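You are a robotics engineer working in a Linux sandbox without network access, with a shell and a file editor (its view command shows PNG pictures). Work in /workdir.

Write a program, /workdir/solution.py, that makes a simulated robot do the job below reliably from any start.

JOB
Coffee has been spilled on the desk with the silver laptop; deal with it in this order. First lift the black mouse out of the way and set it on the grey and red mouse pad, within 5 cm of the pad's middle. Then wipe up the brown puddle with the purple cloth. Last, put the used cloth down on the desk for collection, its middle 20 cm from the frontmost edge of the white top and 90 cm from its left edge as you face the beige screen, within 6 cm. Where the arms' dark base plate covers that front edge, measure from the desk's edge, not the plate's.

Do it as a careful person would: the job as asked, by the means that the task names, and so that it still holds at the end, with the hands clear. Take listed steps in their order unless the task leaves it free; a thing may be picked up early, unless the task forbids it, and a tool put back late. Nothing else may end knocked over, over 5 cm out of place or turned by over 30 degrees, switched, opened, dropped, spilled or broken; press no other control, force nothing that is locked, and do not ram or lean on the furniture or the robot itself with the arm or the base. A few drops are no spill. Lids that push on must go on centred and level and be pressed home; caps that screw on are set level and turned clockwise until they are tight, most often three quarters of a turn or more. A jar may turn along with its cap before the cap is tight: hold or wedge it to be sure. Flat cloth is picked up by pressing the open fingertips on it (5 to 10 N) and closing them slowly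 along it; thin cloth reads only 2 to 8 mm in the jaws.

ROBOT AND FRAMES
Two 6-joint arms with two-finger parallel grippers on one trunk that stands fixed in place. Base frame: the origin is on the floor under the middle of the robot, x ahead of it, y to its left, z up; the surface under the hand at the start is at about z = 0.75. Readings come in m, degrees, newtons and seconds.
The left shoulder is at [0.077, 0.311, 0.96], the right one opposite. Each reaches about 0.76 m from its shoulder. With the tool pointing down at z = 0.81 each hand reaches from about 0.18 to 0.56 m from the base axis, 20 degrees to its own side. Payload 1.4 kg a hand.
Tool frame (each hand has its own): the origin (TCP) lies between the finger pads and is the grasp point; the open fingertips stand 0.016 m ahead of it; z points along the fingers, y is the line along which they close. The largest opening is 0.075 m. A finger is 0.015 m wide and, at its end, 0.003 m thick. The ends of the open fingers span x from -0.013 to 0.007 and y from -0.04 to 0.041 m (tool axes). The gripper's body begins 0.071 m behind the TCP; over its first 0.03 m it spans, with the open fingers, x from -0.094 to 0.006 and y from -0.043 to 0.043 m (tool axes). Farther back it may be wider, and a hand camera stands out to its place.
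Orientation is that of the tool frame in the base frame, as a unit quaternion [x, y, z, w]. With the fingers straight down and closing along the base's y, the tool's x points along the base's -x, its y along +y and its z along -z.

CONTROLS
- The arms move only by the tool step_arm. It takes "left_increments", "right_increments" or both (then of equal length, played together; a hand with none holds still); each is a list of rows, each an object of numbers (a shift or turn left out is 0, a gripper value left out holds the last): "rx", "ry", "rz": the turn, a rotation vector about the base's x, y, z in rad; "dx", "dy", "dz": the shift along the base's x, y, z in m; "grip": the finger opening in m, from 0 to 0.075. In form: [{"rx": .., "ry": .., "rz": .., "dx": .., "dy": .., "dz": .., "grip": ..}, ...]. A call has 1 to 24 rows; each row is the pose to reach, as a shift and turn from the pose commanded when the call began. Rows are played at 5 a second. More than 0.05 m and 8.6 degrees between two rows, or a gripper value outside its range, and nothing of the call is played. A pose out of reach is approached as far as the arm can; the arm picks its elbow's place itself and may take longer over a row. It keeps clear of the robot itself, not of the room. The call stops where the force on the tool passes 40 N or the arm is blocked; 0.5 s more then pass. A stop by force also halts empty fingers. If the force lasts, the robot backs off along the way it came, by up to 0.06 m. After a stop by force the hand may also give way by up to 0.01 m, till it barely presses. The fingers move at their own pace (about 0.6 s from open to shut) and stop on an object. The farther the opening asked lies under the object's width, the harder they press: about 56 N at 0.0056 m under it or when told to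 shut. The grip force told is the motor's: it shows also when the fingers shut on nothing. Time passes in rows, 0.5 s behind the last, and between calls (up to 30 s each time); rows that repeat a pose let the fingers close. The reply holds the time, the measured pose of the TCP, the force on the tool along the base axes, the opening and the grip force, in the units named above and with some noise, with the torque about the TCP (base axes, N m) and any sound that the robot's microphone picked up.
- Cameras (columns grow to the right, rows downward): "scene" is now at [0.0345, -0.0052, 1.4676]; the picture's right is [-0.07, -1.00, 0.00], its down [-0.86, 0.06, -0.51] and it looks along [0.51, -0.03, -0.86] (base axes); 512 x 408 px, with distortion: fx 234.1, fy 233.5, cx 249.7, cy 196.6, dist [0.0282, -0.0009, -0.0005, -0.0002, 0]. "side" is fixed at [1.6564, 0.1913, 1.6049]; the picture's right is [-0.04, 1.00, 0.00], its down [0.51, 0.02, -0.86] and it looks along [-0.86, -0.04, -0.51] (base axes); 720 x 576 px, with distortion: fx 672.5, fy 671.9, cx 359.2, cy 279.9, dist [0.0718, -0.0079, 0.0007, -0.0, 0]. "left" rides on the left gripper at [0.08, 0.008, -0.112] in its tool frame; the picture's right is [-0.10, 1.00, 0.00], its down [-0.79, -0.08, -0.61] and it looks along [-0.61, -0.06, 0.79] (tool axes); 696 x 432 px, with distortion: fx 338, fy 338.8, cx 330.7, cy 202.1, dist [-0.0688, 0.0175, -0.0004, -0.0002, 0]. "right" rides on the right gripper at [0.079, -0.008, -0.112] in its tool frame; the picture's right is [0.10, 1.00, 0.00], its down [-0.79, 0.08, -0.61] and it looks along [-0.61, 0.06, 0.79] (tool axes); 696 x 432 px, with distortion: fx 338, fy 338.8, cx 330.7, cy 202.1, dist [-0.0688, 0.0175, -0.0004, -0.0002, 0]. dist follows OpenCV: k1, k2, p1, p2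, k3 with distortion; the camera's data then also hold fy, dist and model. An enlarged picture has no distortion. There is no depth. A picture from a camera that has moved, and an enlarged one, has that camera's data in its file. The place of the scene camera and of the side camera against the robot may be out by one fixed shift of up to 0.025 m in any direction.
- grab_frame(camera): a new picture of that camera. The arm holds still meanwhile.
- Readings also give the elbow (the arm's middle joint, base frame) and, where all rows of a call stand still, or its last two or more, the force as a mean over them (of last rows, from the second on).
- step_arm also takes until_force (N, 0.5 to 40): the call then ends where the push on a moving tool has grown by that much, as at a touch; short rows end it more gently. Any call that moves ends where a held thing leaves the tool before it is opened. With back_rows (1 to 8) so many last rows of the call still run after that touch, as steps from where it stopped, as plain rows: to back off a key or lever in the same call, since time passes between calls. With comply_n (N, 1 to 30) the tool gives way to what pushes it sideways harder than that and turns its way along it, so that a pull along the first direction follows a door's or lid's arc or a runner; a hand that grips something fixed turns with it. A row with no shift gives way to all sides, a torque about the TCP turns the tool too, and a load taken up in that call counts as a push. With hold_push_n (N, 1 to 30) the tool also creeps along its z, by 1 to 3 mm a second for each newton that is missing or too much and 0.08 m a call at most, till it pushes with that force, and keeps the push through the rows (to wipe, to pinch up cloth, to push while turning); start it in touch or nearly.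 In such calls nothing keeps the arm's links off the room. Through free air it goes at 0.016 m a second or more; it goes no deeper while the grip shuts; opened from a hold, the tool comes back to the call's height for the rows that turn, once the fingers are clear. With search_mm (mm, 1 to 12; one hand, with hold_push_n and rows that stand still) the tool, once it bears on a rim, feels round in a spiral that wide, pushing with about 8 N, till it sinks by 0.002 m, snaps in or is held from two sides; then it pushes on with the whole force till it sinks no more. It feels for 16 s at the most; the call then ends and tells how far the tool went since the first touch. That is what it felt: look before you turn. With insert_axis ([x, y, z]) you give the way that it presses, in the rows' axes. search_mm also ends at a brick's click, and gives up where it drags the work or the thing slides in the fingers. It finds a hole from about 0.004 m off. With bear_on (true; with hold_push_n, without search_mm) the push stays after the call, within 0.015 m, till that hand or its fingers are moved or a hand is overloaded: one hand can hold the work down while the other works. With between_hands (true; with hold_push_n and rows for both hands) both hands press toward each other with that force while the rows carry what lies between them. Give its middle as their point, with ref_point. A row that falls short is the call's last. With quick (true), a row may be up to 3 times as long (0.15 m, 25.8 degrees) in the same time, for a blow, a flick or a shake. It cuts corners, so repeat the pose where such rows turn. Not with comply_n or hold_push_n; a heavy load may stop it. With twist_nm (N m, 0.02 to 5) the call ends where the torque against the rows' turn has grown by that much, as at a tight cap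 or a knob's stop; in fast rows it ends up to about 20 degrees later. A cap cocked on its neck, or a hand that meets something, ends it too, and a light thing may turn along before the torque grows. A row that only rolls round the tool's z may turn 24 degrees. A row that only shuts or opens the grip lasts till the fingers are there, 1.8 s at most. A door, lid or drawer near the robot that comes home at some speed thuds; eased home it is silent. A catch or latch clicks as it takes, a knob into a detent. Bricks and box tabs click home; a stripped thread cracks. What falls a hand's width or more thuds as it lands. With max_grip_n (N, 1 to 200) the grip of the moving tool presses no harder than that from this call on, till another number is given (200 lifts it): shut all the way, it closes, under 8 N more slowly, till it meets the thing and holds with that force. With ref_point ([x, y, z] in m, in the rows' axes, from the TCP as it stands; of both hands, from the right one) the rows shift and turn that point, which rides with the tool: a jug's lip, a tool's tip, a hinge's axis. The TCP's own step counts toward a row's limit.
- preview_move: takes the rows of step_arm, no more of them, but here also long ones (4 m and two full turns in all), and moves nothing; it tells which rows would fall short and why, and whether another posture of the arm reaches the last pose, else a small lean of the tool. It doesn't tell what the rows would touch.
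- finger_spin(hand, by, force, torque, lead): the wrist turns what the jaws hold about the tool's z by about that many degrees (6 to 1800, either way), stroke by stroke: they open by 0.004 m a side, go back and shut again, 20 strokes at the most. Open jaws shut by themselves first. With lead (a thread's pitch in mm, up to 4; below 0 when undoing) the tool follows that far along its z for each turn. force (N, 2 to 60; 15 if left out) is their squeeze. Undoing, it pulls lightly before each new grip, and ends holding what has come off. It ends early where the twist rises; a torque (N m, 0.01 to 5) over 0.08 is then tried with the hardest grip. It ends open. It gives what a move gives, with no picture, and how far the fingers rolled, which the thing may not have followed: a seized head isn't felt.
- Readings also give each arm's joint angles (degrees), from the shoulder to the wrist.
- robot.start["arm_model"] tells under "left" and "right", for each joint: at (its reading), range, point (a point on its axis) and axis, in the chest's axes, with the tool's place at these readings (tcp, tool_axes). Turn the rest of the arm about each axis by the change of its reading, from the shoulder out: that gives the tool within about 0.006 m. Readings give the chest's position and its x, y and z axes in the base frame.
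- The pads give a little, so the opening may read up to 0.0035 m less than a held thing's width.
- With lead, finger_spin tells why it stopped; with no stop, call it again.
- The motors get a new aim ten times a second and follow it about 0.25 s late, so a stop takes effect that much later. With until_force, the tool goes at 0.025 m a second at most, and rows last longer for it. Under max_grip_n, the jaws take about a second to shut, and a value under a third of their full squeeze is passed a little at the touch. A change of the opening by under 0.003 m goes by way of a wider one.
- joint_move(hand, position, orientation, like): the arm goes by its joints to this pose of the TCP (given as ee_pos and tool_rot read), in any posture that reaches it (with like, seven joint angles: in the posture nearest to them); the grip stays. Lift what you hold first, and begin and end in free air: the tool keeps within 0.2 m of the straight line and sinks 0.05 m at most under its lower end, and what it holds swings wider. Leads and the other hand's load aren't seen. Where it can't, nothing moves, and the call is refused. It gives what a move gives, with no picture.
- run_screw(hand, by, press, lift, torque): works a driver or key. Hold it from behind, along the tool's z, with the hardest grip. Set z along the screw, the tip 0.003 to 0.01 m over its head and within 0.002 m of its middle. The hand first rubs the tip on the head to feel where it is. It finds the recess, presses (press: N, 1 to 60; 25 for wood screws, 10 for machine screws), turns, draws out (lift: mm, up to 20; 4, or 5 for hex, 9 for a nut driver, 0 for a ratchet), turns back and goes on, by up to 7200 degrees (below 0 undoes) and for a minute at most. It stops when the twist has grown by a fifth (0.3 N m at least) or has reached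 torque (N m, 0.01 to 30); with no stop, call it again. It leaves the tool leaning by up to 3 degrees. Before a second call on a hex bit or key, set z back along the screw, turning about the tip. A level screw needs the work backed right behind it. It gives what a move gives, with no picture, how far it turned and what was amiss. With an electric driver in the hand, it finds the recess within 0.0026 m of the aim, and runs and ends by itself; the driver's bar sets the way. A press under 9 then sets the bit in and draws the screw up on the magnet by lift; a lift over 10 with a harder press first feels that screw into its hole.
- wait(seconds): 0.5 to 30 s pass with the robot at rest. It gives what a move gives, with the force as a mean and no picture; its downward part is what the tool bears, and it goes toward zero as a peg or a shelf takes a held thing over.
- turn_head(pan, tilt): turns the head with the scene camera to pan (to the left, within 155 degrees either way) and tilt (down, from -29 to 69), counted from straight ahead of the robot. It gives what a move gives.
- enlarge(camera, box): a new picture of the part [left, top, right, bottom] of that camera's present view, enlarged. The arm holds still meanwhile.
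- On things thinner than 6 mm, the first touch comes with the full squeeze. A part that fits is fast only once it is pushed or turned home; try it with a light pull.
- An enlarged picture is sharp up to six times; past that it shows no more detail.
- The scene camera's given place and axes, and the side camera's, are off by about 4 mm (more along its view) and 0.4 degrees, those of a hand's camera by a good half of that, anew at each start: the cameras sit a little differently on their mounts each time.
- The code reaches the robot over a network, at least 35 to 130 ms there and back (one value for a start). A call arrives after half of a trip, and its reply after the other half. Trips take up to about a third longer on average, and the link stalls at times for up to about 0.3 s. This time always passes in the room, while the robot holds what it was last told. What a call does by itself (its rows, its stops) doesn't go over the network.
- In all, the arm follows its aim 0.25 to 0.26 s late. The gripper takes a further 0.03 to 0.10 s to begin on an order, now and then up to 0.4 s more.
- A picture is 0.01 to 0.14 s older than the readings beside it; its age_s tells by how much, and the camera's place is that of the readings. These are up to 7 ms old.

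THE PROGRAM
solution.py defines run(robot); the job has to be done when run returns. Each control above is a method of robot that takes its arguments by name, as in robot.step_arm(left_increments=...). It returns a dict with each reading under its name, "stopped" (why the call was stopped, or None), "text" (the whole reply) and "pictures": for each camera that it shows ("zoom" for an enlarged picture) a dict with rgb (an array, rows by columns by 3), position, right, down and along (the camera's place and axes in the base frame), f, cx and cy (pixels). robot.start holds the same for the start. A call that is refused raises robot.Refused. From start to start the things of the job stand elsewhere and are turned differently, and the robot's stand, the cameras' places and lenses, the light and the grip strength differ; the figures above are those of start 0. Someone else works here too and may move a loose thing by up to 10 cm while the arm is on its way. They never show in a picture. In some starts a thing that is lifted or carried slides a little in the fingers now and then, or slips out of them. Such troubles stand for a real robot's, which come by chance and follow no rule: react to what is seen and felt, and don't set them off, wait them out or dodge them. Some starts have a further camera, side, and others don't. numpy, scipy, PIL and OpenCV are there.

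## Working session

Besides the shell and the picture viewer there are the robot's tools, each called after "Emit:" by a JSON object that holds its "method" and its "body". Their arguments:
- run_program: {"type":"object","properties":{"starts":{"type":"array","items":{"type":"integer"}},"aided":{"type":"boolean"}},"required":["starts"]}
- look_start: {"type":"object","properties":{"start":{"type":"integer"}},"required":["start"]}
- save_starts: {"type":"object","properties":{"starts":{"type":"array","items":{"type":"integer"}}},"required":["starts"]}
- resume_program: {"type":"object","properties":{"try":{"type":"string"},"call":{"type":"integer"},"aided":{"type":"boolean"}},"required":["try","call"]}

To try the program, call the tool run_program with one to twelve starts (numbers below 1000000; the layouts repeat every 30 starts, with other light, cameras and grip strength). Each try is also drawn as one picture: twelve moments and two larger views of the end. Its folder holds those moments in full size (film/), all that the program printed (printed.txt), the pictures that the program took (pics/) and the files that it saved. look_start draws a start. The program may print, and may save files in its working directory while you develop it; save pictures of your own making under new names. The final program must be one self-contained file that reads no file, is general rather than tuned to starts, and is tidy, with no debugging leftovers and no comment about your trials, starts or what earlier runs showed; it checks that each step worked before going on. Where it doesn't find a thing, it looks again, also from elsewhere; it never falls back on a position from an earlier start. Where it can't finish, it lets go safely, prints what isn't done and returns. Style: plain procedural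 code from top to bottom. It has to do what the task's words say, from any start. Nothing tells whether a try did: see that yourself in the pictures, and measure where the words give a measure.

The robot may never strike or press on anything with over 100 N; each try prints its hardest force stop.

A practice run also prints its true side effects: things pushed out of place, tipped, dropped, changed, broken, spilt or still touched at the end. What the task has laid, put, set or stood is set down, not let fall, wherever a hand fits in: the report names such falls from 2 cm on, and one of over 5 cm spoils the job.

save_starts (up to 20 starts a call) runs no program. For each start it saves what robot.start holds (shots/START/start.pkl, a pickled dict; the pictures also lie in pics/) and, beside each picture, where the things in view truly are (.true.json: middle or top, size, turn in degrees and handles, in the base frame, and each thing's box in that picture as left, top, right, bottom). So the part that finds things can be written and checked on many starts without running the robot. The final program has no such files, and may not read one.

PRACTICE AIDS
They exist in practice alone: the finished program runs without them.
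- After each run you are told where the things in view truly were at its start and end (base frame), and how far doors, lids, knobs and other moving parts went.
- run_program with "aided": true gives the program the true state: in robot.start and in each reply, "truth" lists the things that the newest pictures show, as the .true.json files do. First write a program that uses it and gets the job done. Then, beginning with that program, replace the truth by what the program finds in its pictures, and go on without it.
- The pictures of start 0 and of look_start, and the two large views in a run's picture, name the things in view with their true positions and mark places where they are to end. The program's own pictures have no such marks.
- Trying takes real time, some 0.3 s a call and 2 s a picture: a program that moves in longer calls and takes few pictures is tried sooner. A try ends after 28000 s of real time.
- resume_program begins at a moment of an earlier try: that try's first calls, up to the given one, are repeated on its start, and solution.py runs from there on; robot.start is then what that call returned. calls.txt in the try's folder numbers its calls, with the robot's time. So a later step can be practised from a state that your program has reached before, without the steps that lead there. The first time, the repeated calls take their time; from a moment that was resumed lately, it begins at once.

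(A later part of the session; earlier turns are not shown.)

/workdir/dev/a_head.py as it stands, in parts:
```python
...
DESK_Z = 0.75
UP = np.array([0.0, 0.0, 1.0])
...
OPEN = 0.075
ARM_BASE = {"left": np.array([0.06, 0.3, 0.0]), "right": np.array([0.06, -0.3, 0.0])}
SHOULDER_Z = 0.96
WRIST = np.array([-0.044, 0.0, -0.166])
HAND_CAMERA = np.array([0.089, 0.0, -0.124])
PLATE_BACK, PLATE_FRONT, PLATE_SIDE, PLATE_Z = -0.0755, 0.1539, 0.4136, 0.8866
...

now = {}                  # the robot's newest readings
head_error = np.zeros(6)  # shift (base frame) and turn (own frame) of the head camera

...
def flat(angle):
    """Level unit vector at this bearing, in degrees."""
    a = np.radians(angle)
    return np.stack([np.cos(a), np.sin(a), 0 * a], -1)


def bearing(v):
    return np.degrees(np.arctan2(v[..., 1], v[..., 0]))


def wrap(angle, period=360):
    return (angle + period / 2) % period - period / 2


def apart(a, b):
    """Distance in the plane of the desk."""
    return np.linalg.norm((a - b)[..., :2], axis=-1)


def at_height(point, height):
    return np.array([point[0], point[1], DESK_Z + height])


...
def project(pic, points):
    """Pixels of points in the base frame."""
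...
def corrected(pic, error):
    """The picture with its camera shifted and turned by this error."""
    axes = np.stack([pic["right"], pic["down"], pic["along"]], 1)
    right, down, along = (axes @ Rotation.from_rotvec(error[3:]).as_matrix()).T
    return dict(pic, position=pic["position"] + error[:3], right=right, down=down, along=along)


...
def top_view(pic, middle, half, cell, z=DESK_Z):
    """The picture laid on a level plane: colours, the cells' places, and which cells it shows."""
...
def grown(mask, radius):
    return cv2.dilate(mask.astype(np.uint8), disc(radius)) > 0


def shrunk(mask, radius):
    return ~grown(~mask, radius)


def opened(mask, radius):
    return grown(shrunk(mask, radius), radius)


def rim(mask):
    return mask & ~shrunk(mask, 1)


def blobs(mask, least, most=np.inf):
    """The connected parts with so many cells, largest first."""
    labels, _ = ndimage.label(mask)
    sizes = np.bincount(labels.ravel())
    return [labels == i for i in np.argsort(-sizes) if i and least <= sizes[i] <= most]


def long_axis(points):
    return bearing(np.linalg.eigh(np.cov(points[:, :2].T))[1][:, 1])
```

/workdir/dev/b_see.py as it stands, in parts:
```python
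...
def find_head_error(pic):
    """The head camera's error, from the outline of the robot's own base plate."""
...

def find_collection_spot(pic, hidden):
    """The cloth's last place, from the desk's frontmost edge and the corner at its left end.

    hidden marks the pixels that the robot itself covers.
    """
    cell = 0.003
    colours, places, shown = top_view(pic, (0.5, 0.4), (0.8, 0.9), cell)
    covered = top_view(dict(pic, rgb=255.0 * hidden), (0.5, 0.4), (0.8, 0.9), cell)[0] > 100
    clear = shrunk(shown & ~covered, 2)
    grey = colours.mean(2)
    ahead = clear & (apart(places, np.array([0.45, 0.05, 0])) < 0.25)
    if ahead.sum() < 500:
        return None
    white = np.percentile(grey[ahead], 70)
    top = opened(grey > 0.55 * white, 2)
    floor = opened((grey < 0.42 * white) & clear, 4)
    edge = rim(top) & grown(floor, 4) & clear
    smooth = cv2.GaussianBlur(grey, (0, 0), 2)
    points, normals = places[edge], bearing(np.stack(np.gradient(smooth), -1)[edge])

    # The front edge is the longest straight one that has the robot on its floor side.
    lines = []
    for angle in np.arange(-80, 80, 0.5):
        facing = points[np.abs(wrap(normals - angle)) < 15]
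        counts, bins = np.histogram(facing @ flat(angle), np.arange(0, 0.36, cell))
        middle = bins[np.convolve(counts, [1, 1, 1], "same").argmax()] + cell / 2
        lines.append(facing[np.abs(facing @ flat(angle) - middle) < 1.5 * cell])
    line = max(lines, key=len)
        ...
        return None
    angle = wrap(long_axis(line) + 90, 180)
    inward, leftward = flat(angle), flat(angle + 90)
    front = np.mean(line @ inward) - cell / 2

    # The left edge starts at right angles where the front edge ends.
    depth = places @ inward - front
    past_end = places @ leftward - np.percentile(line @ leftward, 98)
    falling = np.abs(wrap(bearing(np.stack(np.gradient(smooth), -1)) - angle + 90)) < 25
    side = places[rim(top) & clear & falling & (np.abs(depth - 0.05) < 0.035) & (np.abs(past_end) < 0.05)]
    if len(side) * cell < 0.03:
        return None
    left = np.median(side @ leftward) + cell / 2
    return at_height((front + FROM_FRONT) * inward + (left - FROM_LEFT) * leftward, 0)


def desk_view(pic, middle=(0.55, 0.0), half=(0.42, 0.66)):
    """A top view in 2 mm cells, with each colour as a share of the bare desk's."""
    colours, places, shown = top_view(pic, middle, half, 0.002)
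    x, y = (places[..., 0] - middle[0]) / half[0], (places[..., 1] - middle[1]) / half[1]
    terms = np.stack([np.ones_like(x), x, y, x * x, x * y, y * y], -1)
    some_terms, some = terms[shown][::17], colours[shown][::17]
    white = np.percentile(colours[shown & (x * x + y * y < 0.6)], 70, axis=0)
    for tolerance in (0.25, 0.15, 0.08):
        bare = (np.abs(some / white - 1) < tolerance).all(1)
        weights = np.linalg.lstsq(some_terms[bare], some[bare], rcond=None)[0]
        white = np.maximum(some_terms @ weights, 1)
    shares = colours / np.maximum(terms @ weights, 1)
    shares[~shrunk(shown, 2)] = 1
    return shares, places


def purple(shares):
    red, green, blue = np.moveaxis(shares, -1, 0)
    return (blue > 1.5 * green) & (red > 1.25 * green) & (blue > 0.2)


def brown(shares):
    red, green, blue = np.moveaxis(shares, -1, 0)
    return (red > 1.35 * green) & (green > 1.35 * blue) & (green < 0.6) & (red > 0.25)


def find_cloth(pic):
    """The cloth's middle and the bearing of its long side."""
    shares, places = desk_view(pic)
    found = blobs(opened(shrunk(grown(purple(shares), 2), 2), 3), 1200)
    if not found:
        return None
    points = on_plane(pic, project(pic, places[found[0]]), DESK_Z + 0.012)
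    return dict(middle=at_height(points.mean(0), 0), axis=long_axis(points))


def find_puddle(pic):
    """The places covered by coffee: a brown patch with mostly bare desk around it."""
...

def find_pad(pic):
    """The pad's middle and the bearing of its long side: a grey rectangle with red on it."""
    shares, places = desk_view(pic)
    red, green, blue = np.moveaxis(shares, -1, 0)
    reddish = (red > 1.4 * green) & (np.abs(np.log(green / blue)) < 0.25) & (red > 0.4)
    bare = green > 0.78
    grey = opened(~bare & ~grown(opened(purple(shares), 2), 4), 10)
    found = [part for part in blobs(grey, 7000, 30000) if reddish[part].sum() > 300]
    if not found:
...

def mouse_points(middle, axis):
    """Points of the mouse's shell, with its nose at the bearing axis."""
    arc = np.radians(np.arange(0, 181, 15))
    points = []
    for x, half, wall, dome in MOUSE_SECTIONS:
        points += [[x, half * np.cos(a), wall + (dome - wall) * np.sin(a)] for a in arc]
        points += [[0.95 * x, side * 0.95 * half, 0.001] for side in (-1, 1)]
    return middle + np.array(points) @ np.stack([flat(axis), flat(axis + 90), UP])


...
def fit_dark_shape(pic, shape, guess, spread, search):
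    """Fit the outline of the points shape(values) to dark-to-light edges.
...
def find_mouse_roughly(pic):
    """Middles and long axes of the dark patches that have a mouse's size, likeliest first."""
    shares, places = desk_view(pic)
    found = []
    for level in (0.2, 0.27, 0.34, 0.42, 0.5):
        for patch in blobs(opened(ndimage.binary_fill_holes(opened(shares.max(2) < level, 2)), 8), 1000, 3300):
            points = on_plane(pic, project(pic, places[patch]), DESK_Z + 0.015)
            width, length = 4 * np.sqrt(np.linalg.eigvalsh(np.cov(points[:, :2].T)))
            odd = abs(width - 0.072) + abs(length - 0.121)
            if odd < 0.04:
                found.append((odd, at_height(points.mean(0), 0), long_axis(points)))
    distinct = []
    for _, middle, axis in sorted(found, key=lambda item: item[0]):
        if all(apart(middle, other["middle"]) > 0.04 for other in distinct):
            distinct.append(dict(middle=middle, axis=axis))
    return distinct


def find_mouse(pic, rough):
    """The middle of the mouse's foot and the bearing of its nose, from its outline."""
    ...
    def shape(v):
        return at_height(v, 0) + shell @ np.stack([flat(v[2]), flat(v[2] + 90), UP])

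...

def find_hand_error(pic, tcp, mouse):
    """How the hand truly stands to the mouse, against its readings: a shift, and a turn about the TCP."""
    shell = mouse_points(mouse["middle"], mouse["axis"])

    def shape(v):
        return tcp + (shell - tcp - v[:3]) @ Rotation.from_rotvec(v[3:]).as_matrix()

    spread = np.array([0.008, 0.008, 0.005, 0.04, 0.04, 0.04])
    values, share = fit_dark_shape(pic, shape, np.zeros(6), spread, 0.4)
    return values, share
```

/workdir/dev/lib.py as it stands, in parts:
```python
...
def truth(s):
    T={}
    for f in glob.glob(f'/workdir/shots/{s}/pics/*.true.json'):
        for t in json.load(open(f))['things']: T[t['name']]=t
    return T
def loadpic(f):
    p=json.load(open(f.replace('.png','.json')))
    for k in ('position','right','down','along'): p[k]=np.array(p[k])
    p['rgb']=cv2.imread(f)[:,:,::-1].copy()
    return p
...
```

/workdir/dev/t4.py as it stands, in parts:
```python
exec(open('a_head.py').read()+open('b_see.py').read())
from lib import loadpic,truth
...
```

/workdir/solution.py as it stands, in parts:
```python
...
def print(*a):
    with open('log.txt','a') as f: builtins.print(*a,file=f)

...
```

View /tmp/m.png

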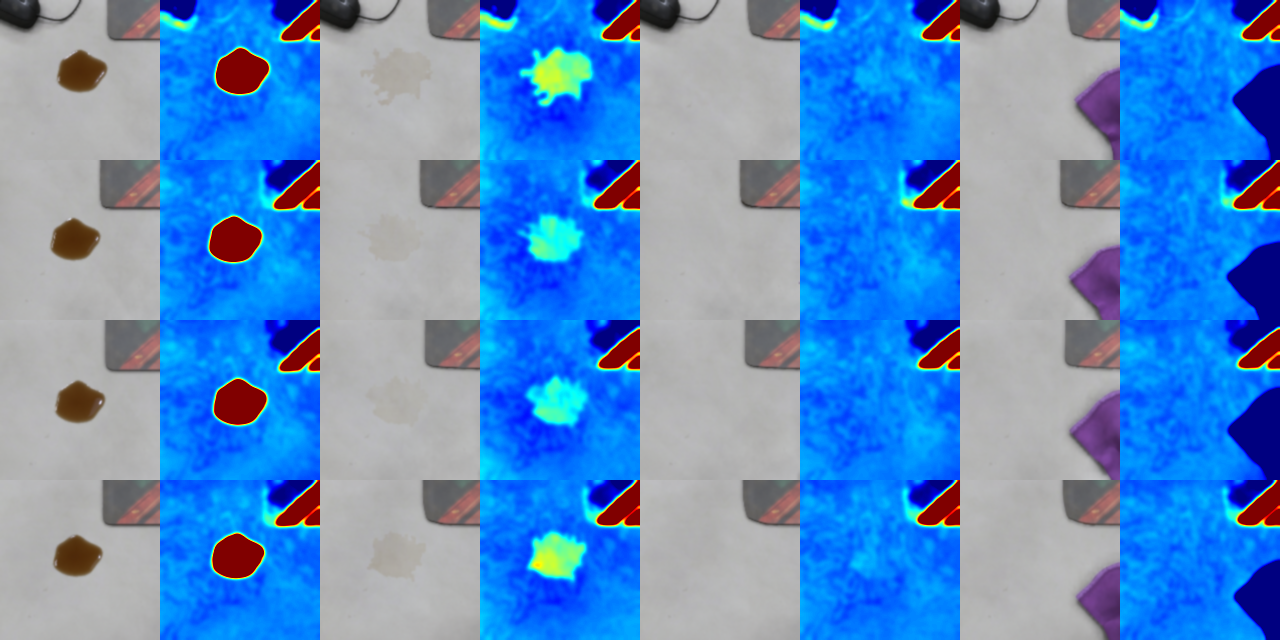

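```bash
cd /workdir/dev && python3 - <<'E'
s=open('a_head.py').read()
s=s.replace('''SHOULDER_Z = 0.96
''','''SHOULDER_Z = 0.96
STRETCH = 0.503
''')
s=s.replace('''now = {}                  # the robot's newest readings
''','''# How far from its base an arm can handle each thing, and how high it lifts it.
MOUSE_REACH, MOUSE_LIFT = 0.685, 0.036
CLOTH_REACH, CLOTH_LIFT = 0.635, 0.16

now = {}                  # the robot's newest readings
''')
open('a_head.py','w').write(s)

s=open('b_see.py').read()
s=s.replace('''def find_collection_spot(pic, hidden):
    """The cloth's last place, from the desk's frontmost edge and the corner at its left end.

    hidden marks the pixels that the robot itself covers.
    """
''','''def behind_robot(pic, places):
    """Which places the base plate and the arms hide in this picture."""
    rays = places - pic["position"]
    rays /= np.linalg.norm(rays, axis=-1, keepdims=True)
    x, y, _ = np.moveaxis(pic["position"] + rays * (PLATE_Z - pic["position"][2]) / rays[..., 2:], -1, 0)
    hidden = (x < PLATE_FRONT + 0.008) & (np.abs(y) < PLATE_SIDE + 0.008)
    for ball in pic["arms"] - pic["position"]:
        hidden |= rays @ ball > np.sqrt(max(ball @ ball - 0.06**2, 0))
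    return hidden


def find_collection_spot(pic):
    """The cloth's last place, from the desk's frontmost edge and the corner at its left end."""
''')
s=s.replace('''    covered = top_view(dict(pic, rgb=255.0 * hidden), (0.5, 0.4), (0.8, 0.9), cell)[0] > 100
    clear = shrunk(shown & ~covered, 2)
''','''    clear = shrunk(shown & ~behind_robot(pic, places), 2)
''')
s=s.replace('''    smooth = cv2.GaussianBlur(grey, (0, 0), 2)
    points, normals = places[edge], bearing(np.stack(np.gradient(smooth), -1)[edge])
''','''    lighter = bearing(np.stack(np.gradient(cv2.GaussianBlur(grey, (0, 0), 2)), -1))
    points, normals = places[edge], lighter[edge]
''')
s=s.replace('''np.abs(wrap(bearing(np.stack(np.gradient(smooth), -1)) - angle + 90)) < 25''','''np.abs(wrap(lighter - angle + 90)) < 25''')
s=s.replace('''    """A top view in 2 mm cells, with each colour as a share of the bare desk's."""
    colours, places, shown = top_view(pic, middle, half, 0.002)
''','''    """A top view in 2 mm cells, each colour as a share of the bare desk's; NaN where it isn't seen."""
    colours, places, shown = top_view(pic, middle, half, 0.002)
    shown = shrunk(shown, 2) & ~behind_robot(pic, places)
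''')
s=s.replace('''    white = np.percentile(colours[shown & (x * x + y * y < 0.6)], 70, axis=0)
''','''    inner = colours[shown & (x * x + y * y < 0.6)]
    white = np.percentile(inner, 70, axis=0) if len(inner) else np.ones(3)
''')
s=s.replace('''    shares[~shrunk(shown, 2)] = 1
''','''    shares[~shown] = np.nan
''')
s=s.replace('''def purple(shares):''','''def bare(shares):
    return (np.abs(shares - 1) < 0.25).all(-1) & (np.ptp(shares, axis=-1) < 0.08)


def purple(shares):''')
s=s.replace('''    """The cloth's middle and the bearing of its long side."""''','''    """The cloth's middle, and the cells of the desk view that it covers."""''')
s=s.replace('''    return dict(middle=at_height(points.mean(0), 0), axis=long_axis(points))


def find_puddle''','''    return dict(middle=at_height(points.mean(0), 0), cells=found[0])


def cloth_still_there(pic, cloth):
    shares, _ = desk_view(pic)
    before = cloth["cells"] & ~np.isnan(shares[..., 0])
    return opened(before ^ purple(shares), 4).sum() <= 0.15 * before.sum()


def find_puddle''')
s=s.replace('''def find_pad(pic):''','''def find_smears(pic, puddle):
    """The places near the puddle that are still browner than the desk; None if it is hidden."""
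    middle = puddle.mean(0)
    shares, places = desk_view(pic, middle, (0.16, 0.16))
    desk = shrunk((shares[..., 0] > 0.72) | grown(brown(shares), 3), 7) & ~grown(reddish(shares), 7)
    size = apart(puddle, middle).max()
    if desk[apart(places, middle) < size].mean() < 0.7:
        return None
    tint = cv2.GaussianBlur(np.nan_to_num(np.log(shares[..., 0] / shares[..., 2])), (0, 0), 2)
    return places[opened(desk & (tint > 0.02), 2) & (apart(places, middle) < size + 0.06)]


def find_pad(pic):''')
s=s.replace('''def find_cloth(pic):''','''def reddish(shares):
    red, green, blue = np.moveaxis(shares, -1, 0)
    return (red > 1.4 * green) & (np.abs(np.log(green / blue)) < 0.25) & (red > 0.4)


def find_cloth(pic):''')
s=s.replace('''    red, green, blue = np.moveaxis(shares, -1, 0)
    reddish = (red > 1.4 * green) & (np.abs(np.log(green / blue)) < 0.25) & (red > 0.4)
    bare = green > 0.78
    grey = opened(~bare & ~grown(opened(purple(shares), 2), 4), 10)
    found = [part for part in blobs(grey, 7000, 30000) if reddish[part].sum() > 300]
    if not found:
        return None
    pad = max(found, key=lambda part: reddish[part].sum())
    points = places[rim(pad) & grown(bare, 2)]
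''','''    red = reddish(shares)
    grey = opened((shares[..., 1] < 0.72) & ~grown(opened(purple(shares), 2), 4), 10)
    found = [part for part in blobs(grey, 4000, 30000) if red[part].sum() > 200]
    if not found:
        return None
    pad = max(found, key=lambda part: red[part].sum())
    points = places[rim(pad) & grown(shares[..., 1] > 0.72, 2)]
    if len(points) < 200:
        return None
''')
s=s.replace('''def mouse_points(middle, axis):''','''def find_standing_things(pic, pad):
    """The places of coloured things other than the pad, the cloth and the coffee."""
    shares, places = desk_view(pic, half=(0.42, 0.9))
    coloured = (shares.max(2) > 1.5 * shares.min(2)) & (shares.max(2) > 0.8)
    return places[opened(coloured & ~purple(shares), 5) & (apart(places, pad["middle"]) > 0.18)][::20]


def find_handover_spot(pic, spot):
    """The roomiest bare place that both arms reach, away from the collection spot."""
    shares, places = desk_view(pic)
    room = ndimage.distance_transform_edt(np.pad(shrunk(grown(bare(shares), 2), 2), 1))[1:-1, 1:-1]
    usable = (apart(places, spot) > 0.12) & (places[..., 0] > PLATE_FRONT + 0.14)
    for base in ARM_BASE.values():
        usable &= apart(places, base) < CLOTH_REACH - 0.03
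    return places[usable][room[usable].argmax()] if room[usable].max() > 45 else None


def mouse_points(middle, axis):''')
s=s.replace('''def find_hand_error(pic, tcp, mouse):''','''def find_hand_error(pic, tcp, mouse, guess):''')
s=s.replace('''    values, share = fit_dark_shape(pic, shape, np.zeros(6), spread, 0.4)
    return values, share
''','''    error, share = fit_dark_shape(pic, shape, guess, spread, 0.4)
    likely = np.linalg.norm(error[:3]) < 0.022 and np.linalg.norm(error[3:]) < 0.2
    return error if likely and share > 0.45 else None
''')
open('b_see.py','w').write(s)
E
cat > c_move.py <<'E'
# ---------------------------------------------------------------- moving the arms

def pose(hand):
    return np.array(now[hand + "_ee_pos"]), Rotation.from_quat(now[hand + "_tool_rot"]).as_matrix()


def gap(hand):
    return now[hand + "_finger_gap"]


def holding(hand):
    return 0.0012 < gap(hand) < 0.07 and now[hand + "_finger_force"] > 5


def tool(heading, pitch=0.0, slant=0.0):
    """Fingers down, then pitched forward toward heading and slanted to its side (degrees)."""
    angles = np.stack(np.broadcast_arrays(heading, slant, -np.asarray(pitch)), -1)
    return Rotation.from_euler("ZXY", angles, degrees=True).as_matrix() @ np.diag([-1.0, 1.0, -1.0])


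def outward(hand, place):
    return flat(bearing(place - ARM_BASE[hand]))


def leaning(hand, place):
    """The tool pointing away from the arm's base, pitched enough to reach the desk at place."""
    pitch = np.interp(apart(place, ARM_BASE[hand]), [0.52, 0.58, 0.65], [20, 33, 45])
    return tool(bearing(place - ARM_BASE[hand]), pitch)


def strain(hand, place, rot):
    """How far a pose lies beyond the arm's reach (below 0: within it), and the wrist's roll there."""
    wrist = place + rot @ WRIST - ARM_BASE[hand]
    out = flat(bearing(wrist))
    pitch = np.arctan2((rot[..., 2] * out).sum(-1), -rot[..., 2, 2])
    ahead = (wrist * out).sum(-1) - 0.02 - 0.074 * np.sin(pitch)
    above = wrist[..., 2] + 0.074 * np.cos(pitch) - SHOULDER_Z
    inward = -np.cos(pitch)[..., None] * out - np.sin(pitch)[..., None] * UP
    roll = np.arctan2((rot[..., 1] * inward).sum(-1), (rot[..., 0] * inward).sum(-1))
    return ahead - np.sqrt(STRETCH**2 - above**2), np.degrees(roll)


def better_hand(thing, goal, limit):
    """The hand that reaches the thing and gets it nearest to the goal."""
    def cost(hand):
        to_thing, to_goal = apart(thing, ARM_BASE[hand]), apart(goal, ARM_BASE[hand])
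        return 0.01 * to_thing + 4 * max(to_thing - limit, 0) + max(to_goal - limit - 0.03, 0)

    return min(ARM_BASE, key=cost)


def lean_and_heading(rot):
    """An orientation as its lean from straight down (a rotation vector) and its heading."""
    axis = np.cross(-UP, rot[:, 2])
    lean = axis / max(np.linalg.norm(axis), 1e-9) * np.arccos(np.clip(-rot[2, 2], -1, 1))
    upright = Rotation.from_rotvec(-lean).as_matrix() @ rot
    return np.r_[lean, bearing(-upright[:, 0])]


def row(shift, turn=(0, 0, 0)):
    return dict(zip(("dx", "dy", "dz", "rx", "ry", "rz"), map(float, np.r_[shift, turn])))


def play(robot, hand, rows, **options):
    """Play rows with one hand. False if the call was stopped."""
    now.update(robot.step_arm(**{hand + "_increments": rows}, **options))
    return not now["stopped"]


def set_grip(robot, hand, openings, force=200):
    play(robot, hand, [{"grip": float(opening)} for opening in openings], max_grip_n=force)


def move(robot, hand, place, rot, step=0.03, leg=24):
    """Go straight to a pose, aiming anew from the measured pose after each leg of rows."""
    for _ in range(12):
        start, start_rot = pose(hand)
        a, b = lean_and_heading(start_rot), lean_and_heading(rot)
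        turn = np.degrees(np.linalg.norm((b - a)[:3])) + abs(b[3] - a[3])
        count = int(max(np.linalg.norm(place - start), turn / 200) / step) + 1
        rows = []
        for part in np.arange(1, min(count, leg) + 1) / count:
            between = a + part * (b - a)
            next_rot = Rotation.from_rotvec(between[:3]).as_matrix() @ tool(between[3])
            point = start + part * (place - start)
            point -= max(strain(hand, point, next_rot)[0] - 0.003, 0) * outward(hand, point)
            rows.append(row(point - start, Rotation.from_matrix(next_rot @ start_rot.T).as_rotvec()))
        if not play(robot, hand, rows):
            return False
        if count <= leg:
            return True
    return False


def settle(robot, hand, place, rot, within=0.006, tries=4, step=0.03, leg=24):
    """Move, and correct what the soft joints leave over. False if the hand doesn't get near."""
    for _ in range(tries):
        if not move(robot, hand, place, rot, step, leg):
            return False
        miss = pose(hand)[0] - place
        if abs(miss @ rot[:, 1]) < within and np.linalg.norm(miss) < within + 0.002:
            break
    return np.linalg.norm(miss) < within + 0.012


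def touch_down(robot, hand, place, rot, most):
    """Sink at place in small steps until the hand, or what it holds, rests."""
    for _ in range(int(most / 0.006)):
        height = pose(hand)[0][2]
        if not move(robot, hand, np.r_[place[:2], height - 0.006], rot) or pose(hand)[0][2] > height - 0.002:
            break


def press(robot, hand, force):
    """Bear down with about this force, by the spring of the joints. Gives the shift commanded."""
    place, rot = pose(hand)
    depth = force / 170 * (apart(place, ARM_BASE[hand]) / 0.6)**2
    shift = -depth * (UP + 0.45 * rot[:, 2] * [1, 1, 0])
    play(robot, hand, [row(shift * part) for part in (0.25, 0.5, 0.75, 1)])
    return shift


def ease_off(robot, hand, shift):
    return play(robot, hand, [row((0.02 * UP - shift) * part) for part in (0.25, 0.5, 0.75, 1)])


def park(robot, hand, swing=28):
    """Lift the empty hand clear and take it, open, to its own side of the desk."""
    heading = swing if hand == "left" else -swing
    home = ARM_BASE[hand] + 0.22 * flat(heading) + 1.0 * UP
    place, rot = pose(hand)
    if place[2] < DESK_Z + 0.12:
        settle(robot, hand, at_height(place, 0.14), rot, within=0.03, step=0.02)
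    if np.linalg.norm(place - home) > 0.03:
        settle(robot, hand, home, tool(heading), within=0.02, step=0.033)
    if gap(hand) < OPEN - 0.002:
        set_grip(robot, hand, [OPEN])


def let_go(robot, hand):
    """Set down whatever the hand still holds, right where it is, and park."""
    if holding(hand):
        place, rot = pose(hand)
        move(robot, hand, at_height(place, min(0.05, place[2] - DESK_Z - 0.025)), rot, step=0.012)
        touch_down(robot, hand, place, rot, 0.06)
        set_grip(robot, hand, [OPEN])
    park(robot, hand)


# ---------------------------------------------------------------- looking

def arm_points():
    """Points along both arms, from base to fingers."""
    points = []
    for hand, base in ARM_BASE.items():
        tcp, rot = pose(hand)
        wrist = tcp + rot @ WRIST
        chain = [base + PLATE_Z * UP, base + SHOULDER_Z * UP, np.array(now[hand + "_elbow"]),
                 wrist - 0.074 * rot[:, 2], wrist, tcp - 0.03 * rot[:, 2], tcp + rot @ HAND_CAMERA]
        points += [np.linspace(a, b, 2 + int(np.linalg.norm(b - a) / 0.05)) for a, b in zip(chain, chain[1:])]
    return np.concatenate(points)


def aim_head(robot, pan=0, tilt=66):
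    """Turn the head, unless it looks that way already, and keep its whole view."""
    if now.get("aim") != (pan, tilt):
        now.update(robot.turn_head(pan=pan, tilt=tilt))
        now.update(aim=(pan, tilt), view=robot.grab_frame(camera="scene")["pictures"]["scene"])


def look(robot, middle=None, half=0.62):
    """A head picture: the whole view, or an enlarged one of the desk around middle."""
    if middle is None:
        pic = robot.grab_frame(camera="scene")["pictures"]["scene"]
    else:
        view = corrected(now["view"], head_error)
        size = np.array(view["rgb"].shape[1::-1])
        span = half * view["f"] / ((middle - view["position"]) @ view["along"])
        span = np.minimum([span, 0.8 * span], size / 2)
        centre = np.clip(project(view, middle), span, size - span)
        box = np.r_[centre - span, centre + span].astype(int).tolist()
        pic = robot.enlarge(camera="scene", box=box)["pictures"]["zoom"]
    return dict(corrected(pic, head_error), arms=arm_points())


def search(robot, find):
    """What find makes of the desk with the arms aside; failing that, from other views."""
    for pan, tilt, swing in ((0, 66, 28), (25, 58, 50), (-25, 58, 50)):
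        for hand in ARM_BASE:
            park(robot, hand, swing)
        aim_head(robot, pan, tilt)
        found = find(look(robot, at_height(0.55 * flat(pan), 0)))
        if found is not None:
            break
    else:
        park(robot, "left", -25)
        found = find(dict(robot.grab_frame(camera="left")["pictures"]["left"], arms=np.zeros((0, 3))))
        park(robot, "left")
    aim_head(robot)
    return found


def calibrate_head(robot):
    for tilt in (66, 69, 62):
        aim_head(robot, 0, tilt)
        error = find_head_error(now["view"])
        if error is not None:
            head_error[:] = error
            break


def measure_collection_spot(robot):
    """Look for the desk's front left corner, with the left arm leaning out of the way if need be."""
    spot = find_collection_spot(look(robot))
    pad = search(robot, find_pad) if spot is None else None
    if pad is not None:
        out = outward("left", pad["middle"])
        for pan, stretch in ((55, 0.46), (35, 0.54), (80, 0.54)):
            move(robot, "left", at_height(ARM_BASE["left"] + stretch * out, 0.17), tool(bearing(out), 20))
            aim_head(robot, pan, 55)
            spot = find_collection_spot(look(robot))
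            if spot is not None:
                break
    return spot


def see_mouse_and_pad(robot, pic):
    """The mouse, the pad, and the things that the wrist has to keep away from."""
    pad = find_pad(pic)
    mice = [find_mouse(look(robot, rough["middle"], 0.15), rough) for rough in find_mouse_roughly(pic)[:3]]
    mice = [mouse for mouse in mice if mouse is not None]
    if pad is None or not mice:
        return None
    return max(mice, key=lambda mouse: mouse["share"]), pad, find_standing_things(pic, pad)


E
cat > d_job.py <<'E'
# ---------------------------------------------------------------- the mouse

def plan_grasp(hand, mouse, goal, standing):
    """The most level grasp across the mouse's flanks that the arm reaches here and at the goal."""
    flip, pitch, slant, along = (grid.ravel() for grid in np.meshgrid(
        [0, 180], np.arange(10, 46, 5.0), np.arange(-8, 9, 2.0), [-0.026, -0.018, -0.009, 0.0]))
    heading = wrap(mouse["axis"] + flip)
    height = 0.018 + 0.036 * np.abs(np.sin(np.radians(slant)))
    rot = tool(heading, pitch, slant)
    place = mouse["middle"] + along[:, None] * flat(heading) + height[:, None] * UP
    beyond, roll = strain(hand, place, rot)
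    usable = (beyond < 0) & (np.abs(roll) < 105) & ((place + rot @ HAND_CAMERA)[:, 0] > PLATE_FRONT + 0.05)
    for point in standing:
        usable &= apart(place - 0.28 * rot[..., 2], point) > 0.1
    if not usable.any():
        return None

    out = outward(hand, goal)
    short = strain(hand, goal + along[:, None] * out + 0.02 * UP, tool(bearing(out), pitch))[0].clip(0)
    cost = np.abs(slant) + 0.1 * pitch + 150 * np.abs(along + 0.005) + 800 * short + 200 * (beyond + 0.012).clip(0)
    best = np.where(usable, cost, np.inf).argmin()
    return dict(place=place[best], rot=rot[best], pitch=pitch[best], along=along[best])


def turn_mouse(robot, hand, mouse):
    """Nudge the mouse's near end with shut fingers, so that it points more toward the arm."""
    out = bearing(mouse["middle"] - ARM_BASE[hand])
    askew = wrap(mouse["axis"] - out, 180)
    across = flat(out + np.copysign(90, askew))
    touch = at_height(mouse["middle"] - 0.031 * flat(out + askew) - 0.033 * across, 0.021)
    rot = leaning(hand, touch)
    if abs(askew) < 12 or strain(hand, touch, rot)[0] > 0.012:
        return False
    start = touch - 0.022 * across
    set_grip(robot, hand, [0])
    if settle(robot, hand, start + 0.06 * UP, rot) and settle(robot, hand, start, rot, 0.003, step=0.015):
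        settle(robot, hand, touch, rot, 0.003, step=0.008)
        end = touch + 0.038 * flat(out + np.copysign(125, askew))
        settle(robot, hand, end, rot, step=0.006)
        settle(robot, hand, end - 0.02 * across, rot, step=0.01)
    return True


def pick_mouse(robot, hand, mouse, grasp):
    """Close in under the hand camera's eye, rest the fingertips on the desk and grip."""
    place, rot, error = grasp["place"], grasp["rot"], np.zeros(6)
    aside = 0.058 * np.cos(np.radians(grasp["pitch"])) - 0.02
    for offset in ([aside, 0, -0.11], [aside / 2, 0, -0.055]):
        if not settle(robot, hand, place + grasp["rot"] @ offset, rot, 0.004):
            return False
        error = find_hand_error(robot.grab_frame(camera=hand)["pictures"][hand], pose(hand)[0], mouse, error)
        if error is None:
            return False
        place = grasp["place"] - error[:3]
        rot = Rotation.from_rotvec(-error[3:]).as_matrix() @ grasp["rot"]
    for back in (0.04, 0.02, 0.006):
        if not settle(robot, hand, place - back * grasp["rot"][:, 2], rot, 0.0015, 8, step=0.008):
            return False
    touch_down(robot, hand, place, rot, 0.025)
    set_grip(robot, hand, [0, 0], force=30)
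    return holding(hand) and gap(hand) > 0.052


def carry_mouse(robot, hand, grasp, pad):
    """Carry the mouse low to where the pad now is, and lower it until it rests there."""
    place, rot = pose(hand)
    height = place[2] - DESK_Z
    if not settle(robot, hand, place + MOUSE_LIFT * UP, rot, 0.004, step=0.012):
        return
    for _ in range(3):
        out = outward(hand, pad["middle"])
        rot = tool(bearing(out), grasp["pitch"])
        place = at_height(pad["middle"] + grasp["along"] * out, height)
        place -= max(strain(hand, place, rot)[0] - 0.003, 0) * out
        if not settle(robot, hand, place + MOUSE_LIFT * UP, rot, step=0.02, leg=5) or not holding(hand):
            return
        seen = find_pad(look(robot, pad["middle"], 0.4))
        if seen is None or apart(seen["middle"], pad["middle"]) < 0.015:
            break
        pad = seen
    settle(robot, hand, place + 0.012 * UP, rot, 0.003, 3, step=0.008)
    touch_down(robot, hand, place, rot, 0.04)


def set_mouse_on_pad(robot):
    for tries_left in range(10, -1, -1):
        found = search(robot, lambda pic: see_mouse_and_pad(robot, pic))
        if found is None:
            return False
        mouse, pad, standing = found
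        miss = apart(mouse["middle"], pad["middle"])
        if miss < 0.036 or not tries_left:
            return miss < 0.045
        hand = better_hand(mouse["middle"], pad["middle"], MOUSE_REACH)
        grasp = plan_grasp(hand, mouse, pad["middle"], standing)
        if grasp is None:
            if not turn_mouse(robot, hand, mouse):
                return miss < 0.045
            continue
        if pick_mouse(robot, hand, mouse, grasp):
            carry_mouse(robot, hand, grasp, pad)
        if holding(hand):
            touch_down(robot, hand, *pose(hand), 0.006)
            set_grip(robot, hand, [OPEN, OPEN])


# ---------------------------------------------------------------- the cloth

def pick_cloth(robot, hand, cloth):
    """Press the open fingertips on the cloth's middle, close them slowly and lift."""
    out = outward(hand, cloth["middle"])
    beyond = apart(cloth["middle"], ARM_BASE[hand]) - CLOTH_REACH
    place = cloth["middle"] - max(beyond, 0.015) * out
    rot = leaning(hand, place)
    if not (move(robot, hand, at_height(place - 0.02 * out, 0.12), rot)
            and settle(robot, hand, at_height(place, 0.06), rot, step=0.02)
            and cloth_still_there(look(robot, place, 0.4), cloth)):
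        return False
    touch_down(robot, hand, place, rot, 0.05)
    pressed = press(robot, hand, 5.5)
    set_grip(robot, hand, np.linspace(0.07, 0, 8))
    if gap(hand) < 0.008:
        set_grip(robot, hand, [OPEN])
        pressed += press(robot, hand, 3)
        set_grip(robot, hand, np.linspace(0.07, 0, 8))
    ease_off(robot, hand, pressed)
    settle(robot, hand, at_height(place - 0.03 * out, CLOTH_LIFT), rot, 0.012, step=0.02)
    return holding(hand)


def carry_cloth(robot, hand, place):
    settle(robot, hand, at_height(place, CLOTH_LIFT), leaning(hand, place), 0.02, step=0.025)
    return holding(hand)


def lay_cloth(robot, hand, place):
    """Lower the cloth until it lies on the desk, then open slowly."""
    rot = leaning(hand, place)
    if carry_cloth(robot, hand, place):
        settle(robot, hand, at_height(place, 0.055), rot, 0.008, 2, step=0.015)
        touch_down(robot, hand, place, rot, 0.025)
        set_grip(robot, hand, [0.03, 0.05, OPEN])


def rub(robot, hand, wet, pad):
    """Press the cloth on the wet places and rub in circles, a little away from the pad."""
    middle = wet.mean(0)
    out = outward(hand, middle)
    middle += 0.015 * flat(bearing(middle - pad["middle"])) - 0.015 * out
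    middle -= max(apart(middle, ARM_BASE[hand]) - CLOTH_REACH, 0) * out
    rot = leaning(hand, middle + 0.02 * out)
    if not carry_cloth(robot, hand, middle):
        return False
    settle(robot, hand, at_height(middle, 0.055), rot, 0.01, 2, step=0.02)
    touch_down(robot, hand, middle, rot, 0.04)
    pressed = press(robot, hand, 6)
    circles = [min(0.05, 0.017 * k, 0.017 * (24 - k)) * flat(36 * k) for k in range(1, 25)]
    play(robot, hand, [row(shift) for shift in circles])
    ease_off(robot, hand, pressed)
    return holding(hand) and carry_cloth(robot, hand, middle)


def wipe_up_coffee(robot, puddle, spot):
    """Rub until no coffee shows, and once more to dry the desk. Gives the hand used, or None."""
    wet = puddle
    for _ in range(7):
        pad, cloth = search(robot, find_pad), search(robot, find_cloth)
        if pad is None or cloth is None:
            return None
        hand = better_hand(cloth["middle"], puddle.mean(0), CLOTH_REACH)
        if apart(puddle.mean(0), ARM_BASE[hand]) > CLOTH_REACH + 0.03:
            between = search(robot, lambda pic: find_handover_spot(pic, spot))
            if between is None:
                return None
            if pick_cloth(robot, hand, cloth):
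                lay_cloth(robot, hand, between)
            continue
        aside = puddle.mean(0) - 0.24 * outward(hand, puddle.mean(0))
        if not (pick_cloth(robot, hand, cloth) and carry_cloth(robot, hand, aside)):
            continue
        for _ in range(7):
            if not (rub(robot, hand, wet if len(wet) else puddle, pad) and carry_cloth(robot, hand, aside)):
                break
            smears = find_smears(look(robot, puddle.mean(0), 0.2), puddle)
            if smears is not None and len(smears) + len(wet) == 0:
                return hand
            wet = puddle if smears is None else smears
        else:
            lay_cloth(robot, hand, spot)
            return None
    return None


def put_cloth_down(robot, spot):
    """See where the cloth lies, and take it up again until that is the collection spot."""
    for tries_left in range(5, -1, -1):
        cloth = search(robot, find_cloth)
        if cloth is None:
            return False
        miss = apart(cloth["middle"], spot)
        if miss < 0.035 or not tries_left:
            return miss < 0.05
        hand = better_hand(cloth["middle"], spot, CLOTH_REACH)
        if pick_cloth(robot, hand, cloth):
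            lay_cloth(robot, hand, spot)


# ---------------------------------------------------------------- the job

def do_job(robot):
    """The three steps in their order. Gives what is not done, or None."""
    for hand in ARM_BASE:
        park(robot, hand)
    calibrate_head(robot)
    spot = measure_collection_spot(robot)

    if not set_mouse_on_pad(robot):
        return "the mouse is not on the middle of its pad, so the coffee is not wiped up nor the cloth put down"

    puddle = search(robot, find_puddle)
    if puddle is None or spot is None:
        missing = "the puddle" if puddle is None else "the desk's corner"
        return f"{missing} was not found, so the coffee is not wiped up nor the cloth put down"
    hand = wipe_up_coffee(robot, puddle, spot)
    if hand is None:
        return "the coffee is not all wiped up, and the cloth may not be at the collection spot"

    lay_cloth(robot, hand, spot)
    if not put_cloth_down(robot, spot):
        return "the cloth is not at the collection spot"
    if not set_mouse_on_pad(robot):
        return "the mouse is no longer on the middle of its pad"
    return None


def run(robot):
    now.clear()
    now.update(robot.start)
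    head_error[:] = 0
    try:
        undone = do_job(robot)
    except robot.Refused as refusal:
        undone = f"the job was broken off, as the robot refused a move: {refusal}"
    for hand in ARM_BASE:
        let_go(robot, hand)
    print(f"Not done: {undone}." if undone else "Done: mouse on the pad, coffee wiped up, cloth put down.")
E
cat > trace.py <<'E'


# ---- DEV TRACE
import functools as _ft, time as _tm
np.set_printoptions(precision=4,suppress=True,linewidth=220)
def _log(*a):
    with open('log.txt','a') as f: print(*a,file=f)
def _short(v):
    if isinstance(v,dict): return {k:_short(x) for k,x in v.items() if k not in('cells','rot')} if 'rgb' not in v else 'pic'
    if isinstance(v,np.ndarray): return v.round(4).tolist() if v.size<=6 else ('rot' if v.shape==(3,3) else f'{len(v)}pts@{v.mean(0).round(3).tolist() if len(v) else None}')
    if isinstance(v,(list,tuple)): return [_short(x) for x in v]
    if isinstance(v,(float,np.floating)): return round(float(v),4)
    if isinstance(v,(str,int,bool,np.bool_,type(None))): return v
    return '.'
def _wrap(n,pre=False):
    f=globals()[n]
    def g(*a,**k):
        if pre: _log('>>',n,_short(a[1:]))
        t=_tm.process_time();r=f(*a,**k);_log('<<' if pre else '  =',n,_short(r),f'{_tm.process_time()-t:.1f}s');return r
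    globals()[n]=g
for _n in [n for n in globals() if n.startswith('find_')]+['fit_dark_shape','cloth_still_there','plan_grasp']: _wrap(_n)
for _n in 'turn_mouse pick_mouse carry_mouse pick_cloth lay_cloth rub touch_down press'.split(): _wrap(_n,True)
_aim=[None]
_move=move
def move(robot,hand,place,rot,*a,**k):
    _aim[0]=(place,rot);r=_move(robot,hand,place,rot,*a,**k);_aim[0]=None;return r
_play=play
def play(robot,hand,rows,**o):
    r=_play(robot,hand,rows,**o);p,R=pose(hand)
    extra=[l for l in now['text'].split('\n') if not any(l.startswith(k) for k in('time_s','left_','right_','chest','head','left joints','right joints'))]
    e='' if _aim[0] is None else f"e={((p-_aim[0][0])*1000).round(1)} lat={(p-_aim[0][0])@_aim[0][1][:,1]*1000:.1f} er={np.degrees(Rotation.from_matrix(R@_aim[0][1].T).magnitude()):.1f}"
    _log(f"    {now['time_s']} {hand[0]} n={len(rows)} p={p.round(3)} {e} tilt={np.degrees(np.arccos(-R[2,2])):.0f} F={now[hand+'_force']} gap={gap(hand)} gf={now[hand+'_finger_force']}",now['stopped'] or '',extra or '')
    return r
E
cat > build.sh <<'E'
#!/bin/bash
# build.sh [extra files...]
cd /workdir/dev; (cat a_head.py; echo; cat b_see.py; echo; cat c_move.py d_job.py "$@") > ../solution.py; python3 -m py_compile ../solution.py && rm -rf ../__pycache__; wc -l ../solution.py
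E
chmod +x build.sh; ./build.sh
cat > t5.py <<'E'
exec(open('../solution.py').read())
from lib import loadpic,truth
import glob,time
np.set_printoptions(precision=3,suppress=True,linewidth=200)
def fake(pose_l,pose_r):
    from reach import ik
    for h,(p,R) in (('left',pose_l),('right',pose_r)):
        L,q=ik(h,p,R);now[h+'_ee_pos']=p;now[h+'_tool_rot']=Rotation.from_matrix(R).as_quat()
        now[h+'_elbow']=ARM_BASE[h]+flat(q[0])*(.02+.264*np.sin(np.radians(q[1])))+UP*(.96+.264*np.cos(np.radians(q[1])))
    return arm_points()
PK={h:(ARM_BASE[h]+.22*flat(a)+UP,tool(a)) for h,a in(('left',28),('right',-28))}
for s in (1,4,5,13):
    P=f'../runs/005_start{s}/pics/';T=truth(s)
    sc=[loadpic(f) for f in sorted(glob.glob(P+'*scene.png'))];zs=[loadpic(f) for f in sorted(glob.glob(P+'*zoom.png'))]
    e=find_head_error(sc[1]);goal=np.array([.396,.099,.75]) if s==4 else np.array(T['mouse pad']['centre'])+[-.283,.004,-.001]
    t=time.time()
    a=find_collection_spot(dict(corrected(sc[1],e),arms=fake(PK['left'],PK['right'])))
    b=find_collection_spot(dict(corrected(sc[2],e),arms=fake((np.array([.518,.248,.907]),tool(0,15)),PK['right'])))
    print(s,a if a is None else a-goal,b if b is None else b-goal,time.time()-t)
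    w=dict(corrected(zs[0],e),arms=fake(PK['left'],PK['right']));pad=find_pad(w);st=find_standing_things(w,pad)
    print('  ',pad['middle']-T['mouse pad']['centre'],find_cloth(w)['middle']-T['purple cloth']['centre'],len(st),st[::max(1,len(st)//6),:2].tolist().__repr__()[:0],st[::max(1,len(st)//5),:2].round(2).tolist(),find_handover_spot(w,goal),find_puddle(w).mean(0),[r['middle'] for r in find_mouse_roughly(w)])
E
python3 t5.py
```

```text
940 ../solution.py
1 None [-0.079  0.381  0.   ] 0.22448515892028809
   [ 0.005 -0.003 -0.001] [ 0.002 -0.002 -0.007] 29  [[0.93, -0.3], [0.94, -0.3], [0.95, -0.31], [0.95, -0.29], [0.96, -0.28], [0.96, -0.28]] [0.348 0.23  0.75 ] [0.475 0.079 0.75 ] [array([0.546, 0.249, 0.75 ]), array([ 0.231, -0.429,  0.75 ]), array([ 0.331, -0.466,  0.75 ])]
4 [0.012 0.008 0.   ] None 0.1842653751373291
   [ 0.007 -0.002 -0.001] [ 0.005 -0.004 -0.007] 40  [[0.66, -0.45], [0.68, -0.46], [0.69, -0.45], [0.7, -0.45], [0.71, -0.44]] [0.31  0.014 0.75 ] [0.602 0.155 0.75 ] [array([0.693, 0.058, 0.75 ]), array([0.591, 0.607, 0.75 ])]
5 None None 0.17989182472229004
   [ 0.004 -0.001 -0.001] [ 0.003 -0.001 -0.007] 39  [[0.88, -0.29], [0.89, -0.29], [0.9, -0.3], [0.91, -0.31], [0.92, -0.28], [0.93, -0.3]] [0.328 0.24  0.75 ] [0.423 0.08  0.75 ] [array([0.687, 0.16 , 0.75 ]), array([ 0.222, -0.428,  0.75 ])]
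13 None [-0.001 -0.001  0.   ] 0.17812228202819824
   [ 0.002 -0.001 -0.001] [ 0.001 -0.001 -0.007] 46  [[0.87, -0.19], [0.89, -0.19], [0.9, -0.22], [0.91, -0.2], [0.92, -0.19], [0.93, -0.22]] [ 0.32  -0.212  0.75 ] [0.422 0.178 0.75 ] [array([0.466, 0.278, 0.75 ])]
```

```bash
cd /workdir/dev && python3 - <<'E'
s=open('b_see.py').read()
s=s.replace('''            if odd < 0.04:
''','''            if odd < 0.04 and not np.isnan(shares[grown(patch, 3)]).any():
''')
s=s.replace('''def find_standing_things(pic, pad):
    """The places of coloured things other than the pad, the cloth and the coffee."""
    shares, places = desk_view(pic, half=(0.42, 0.9))
    coloured = (shares.max(2) > 1.5 * shares.min(2)) & (shares.max(2) > 0.8)
    return places[opened(coloured & ~purple(shares), 5) & (apart(places, pad["middle"]) > 0.18)][::20]
''','''def find_standing_things(pic):
    """The places of brightly coloured things other than the pad and the cloth."""
    shares, places = desk_view(pic, (0.55, 0.2), (0.42, 0.8))
    coloured = (shares.max(2) > 2 * shares.min(2)) & (shares.max(2) > 0.75)
    return places[opened(coloured & ~purple(shares) & ~reddish(shares), 6)][::20]
''')
open('b_see.py','w').write(s)
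s=open('c_move.py').read()
a=s.index('def measure_collection_spot');
s=s[:a]+'''def survey_desk(robot):
    """The collection spot, and the things that the wrists have to keep away from.

    Where the left arm hides the desk's corner, it leans toward the pad to let the head see past.
    """
    pic = look(robot)
    spot = find_collection_spot(pic)
    pad = search(robot, find_pad) if spot is None else None
    if pad is not None:
        out = outward("left", pad["middle"])
        for pan, stretch in ((55, 0.5), (35, 0.56), (75, 0.56)):
            move(robot, "left", at_height(ARM_BASE["left"] + stretch * out, 0.17), tool(bearing(out), 20))
            aim_head(robot, pan, 55)
            pic = look(robot)
            spot = find_collection_spot(pic)
            if spot is not None:
                break
    return spot, find_standing_things(pic)


def see_mouse_and_pad(robot, pic):
    pad = find_pad(pic)
    mice = [find_mouse(look(robot, rough["middle"], 0.15), rough) for rough in find_mouse_roughly(pic)[:3]]
    mice = [mouse for mouse in mice if mouse is not None]
    return (max(mice, key=lambda mouse: mouse["share"]), pad) if mice and pad is not None else None


'''
open('c_move.py','w').write(s)
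s=open('d_job.py').read()
s=s.replace('def set_mouse_on_pad(robot):','def set_mouse_on_pad(robot, standing):').replace('mouse, pad, standing = found','mouse, pad = found').replace('not set_mouse_on_pad(robot)','not set_mouse_on_pad(robot, standing)').replace('spot = measure_collection_spot(robot)','spot, standing = survey_desk(robot)')
open('d_job.py','w').write(s)
E
cat > only_mouse.py <<'E'
def wipe_up_coffee(robot, puddle, spot): return None
E
./build.sh trace.py only_mouse.py
```

```text
976 ../solution.py
```

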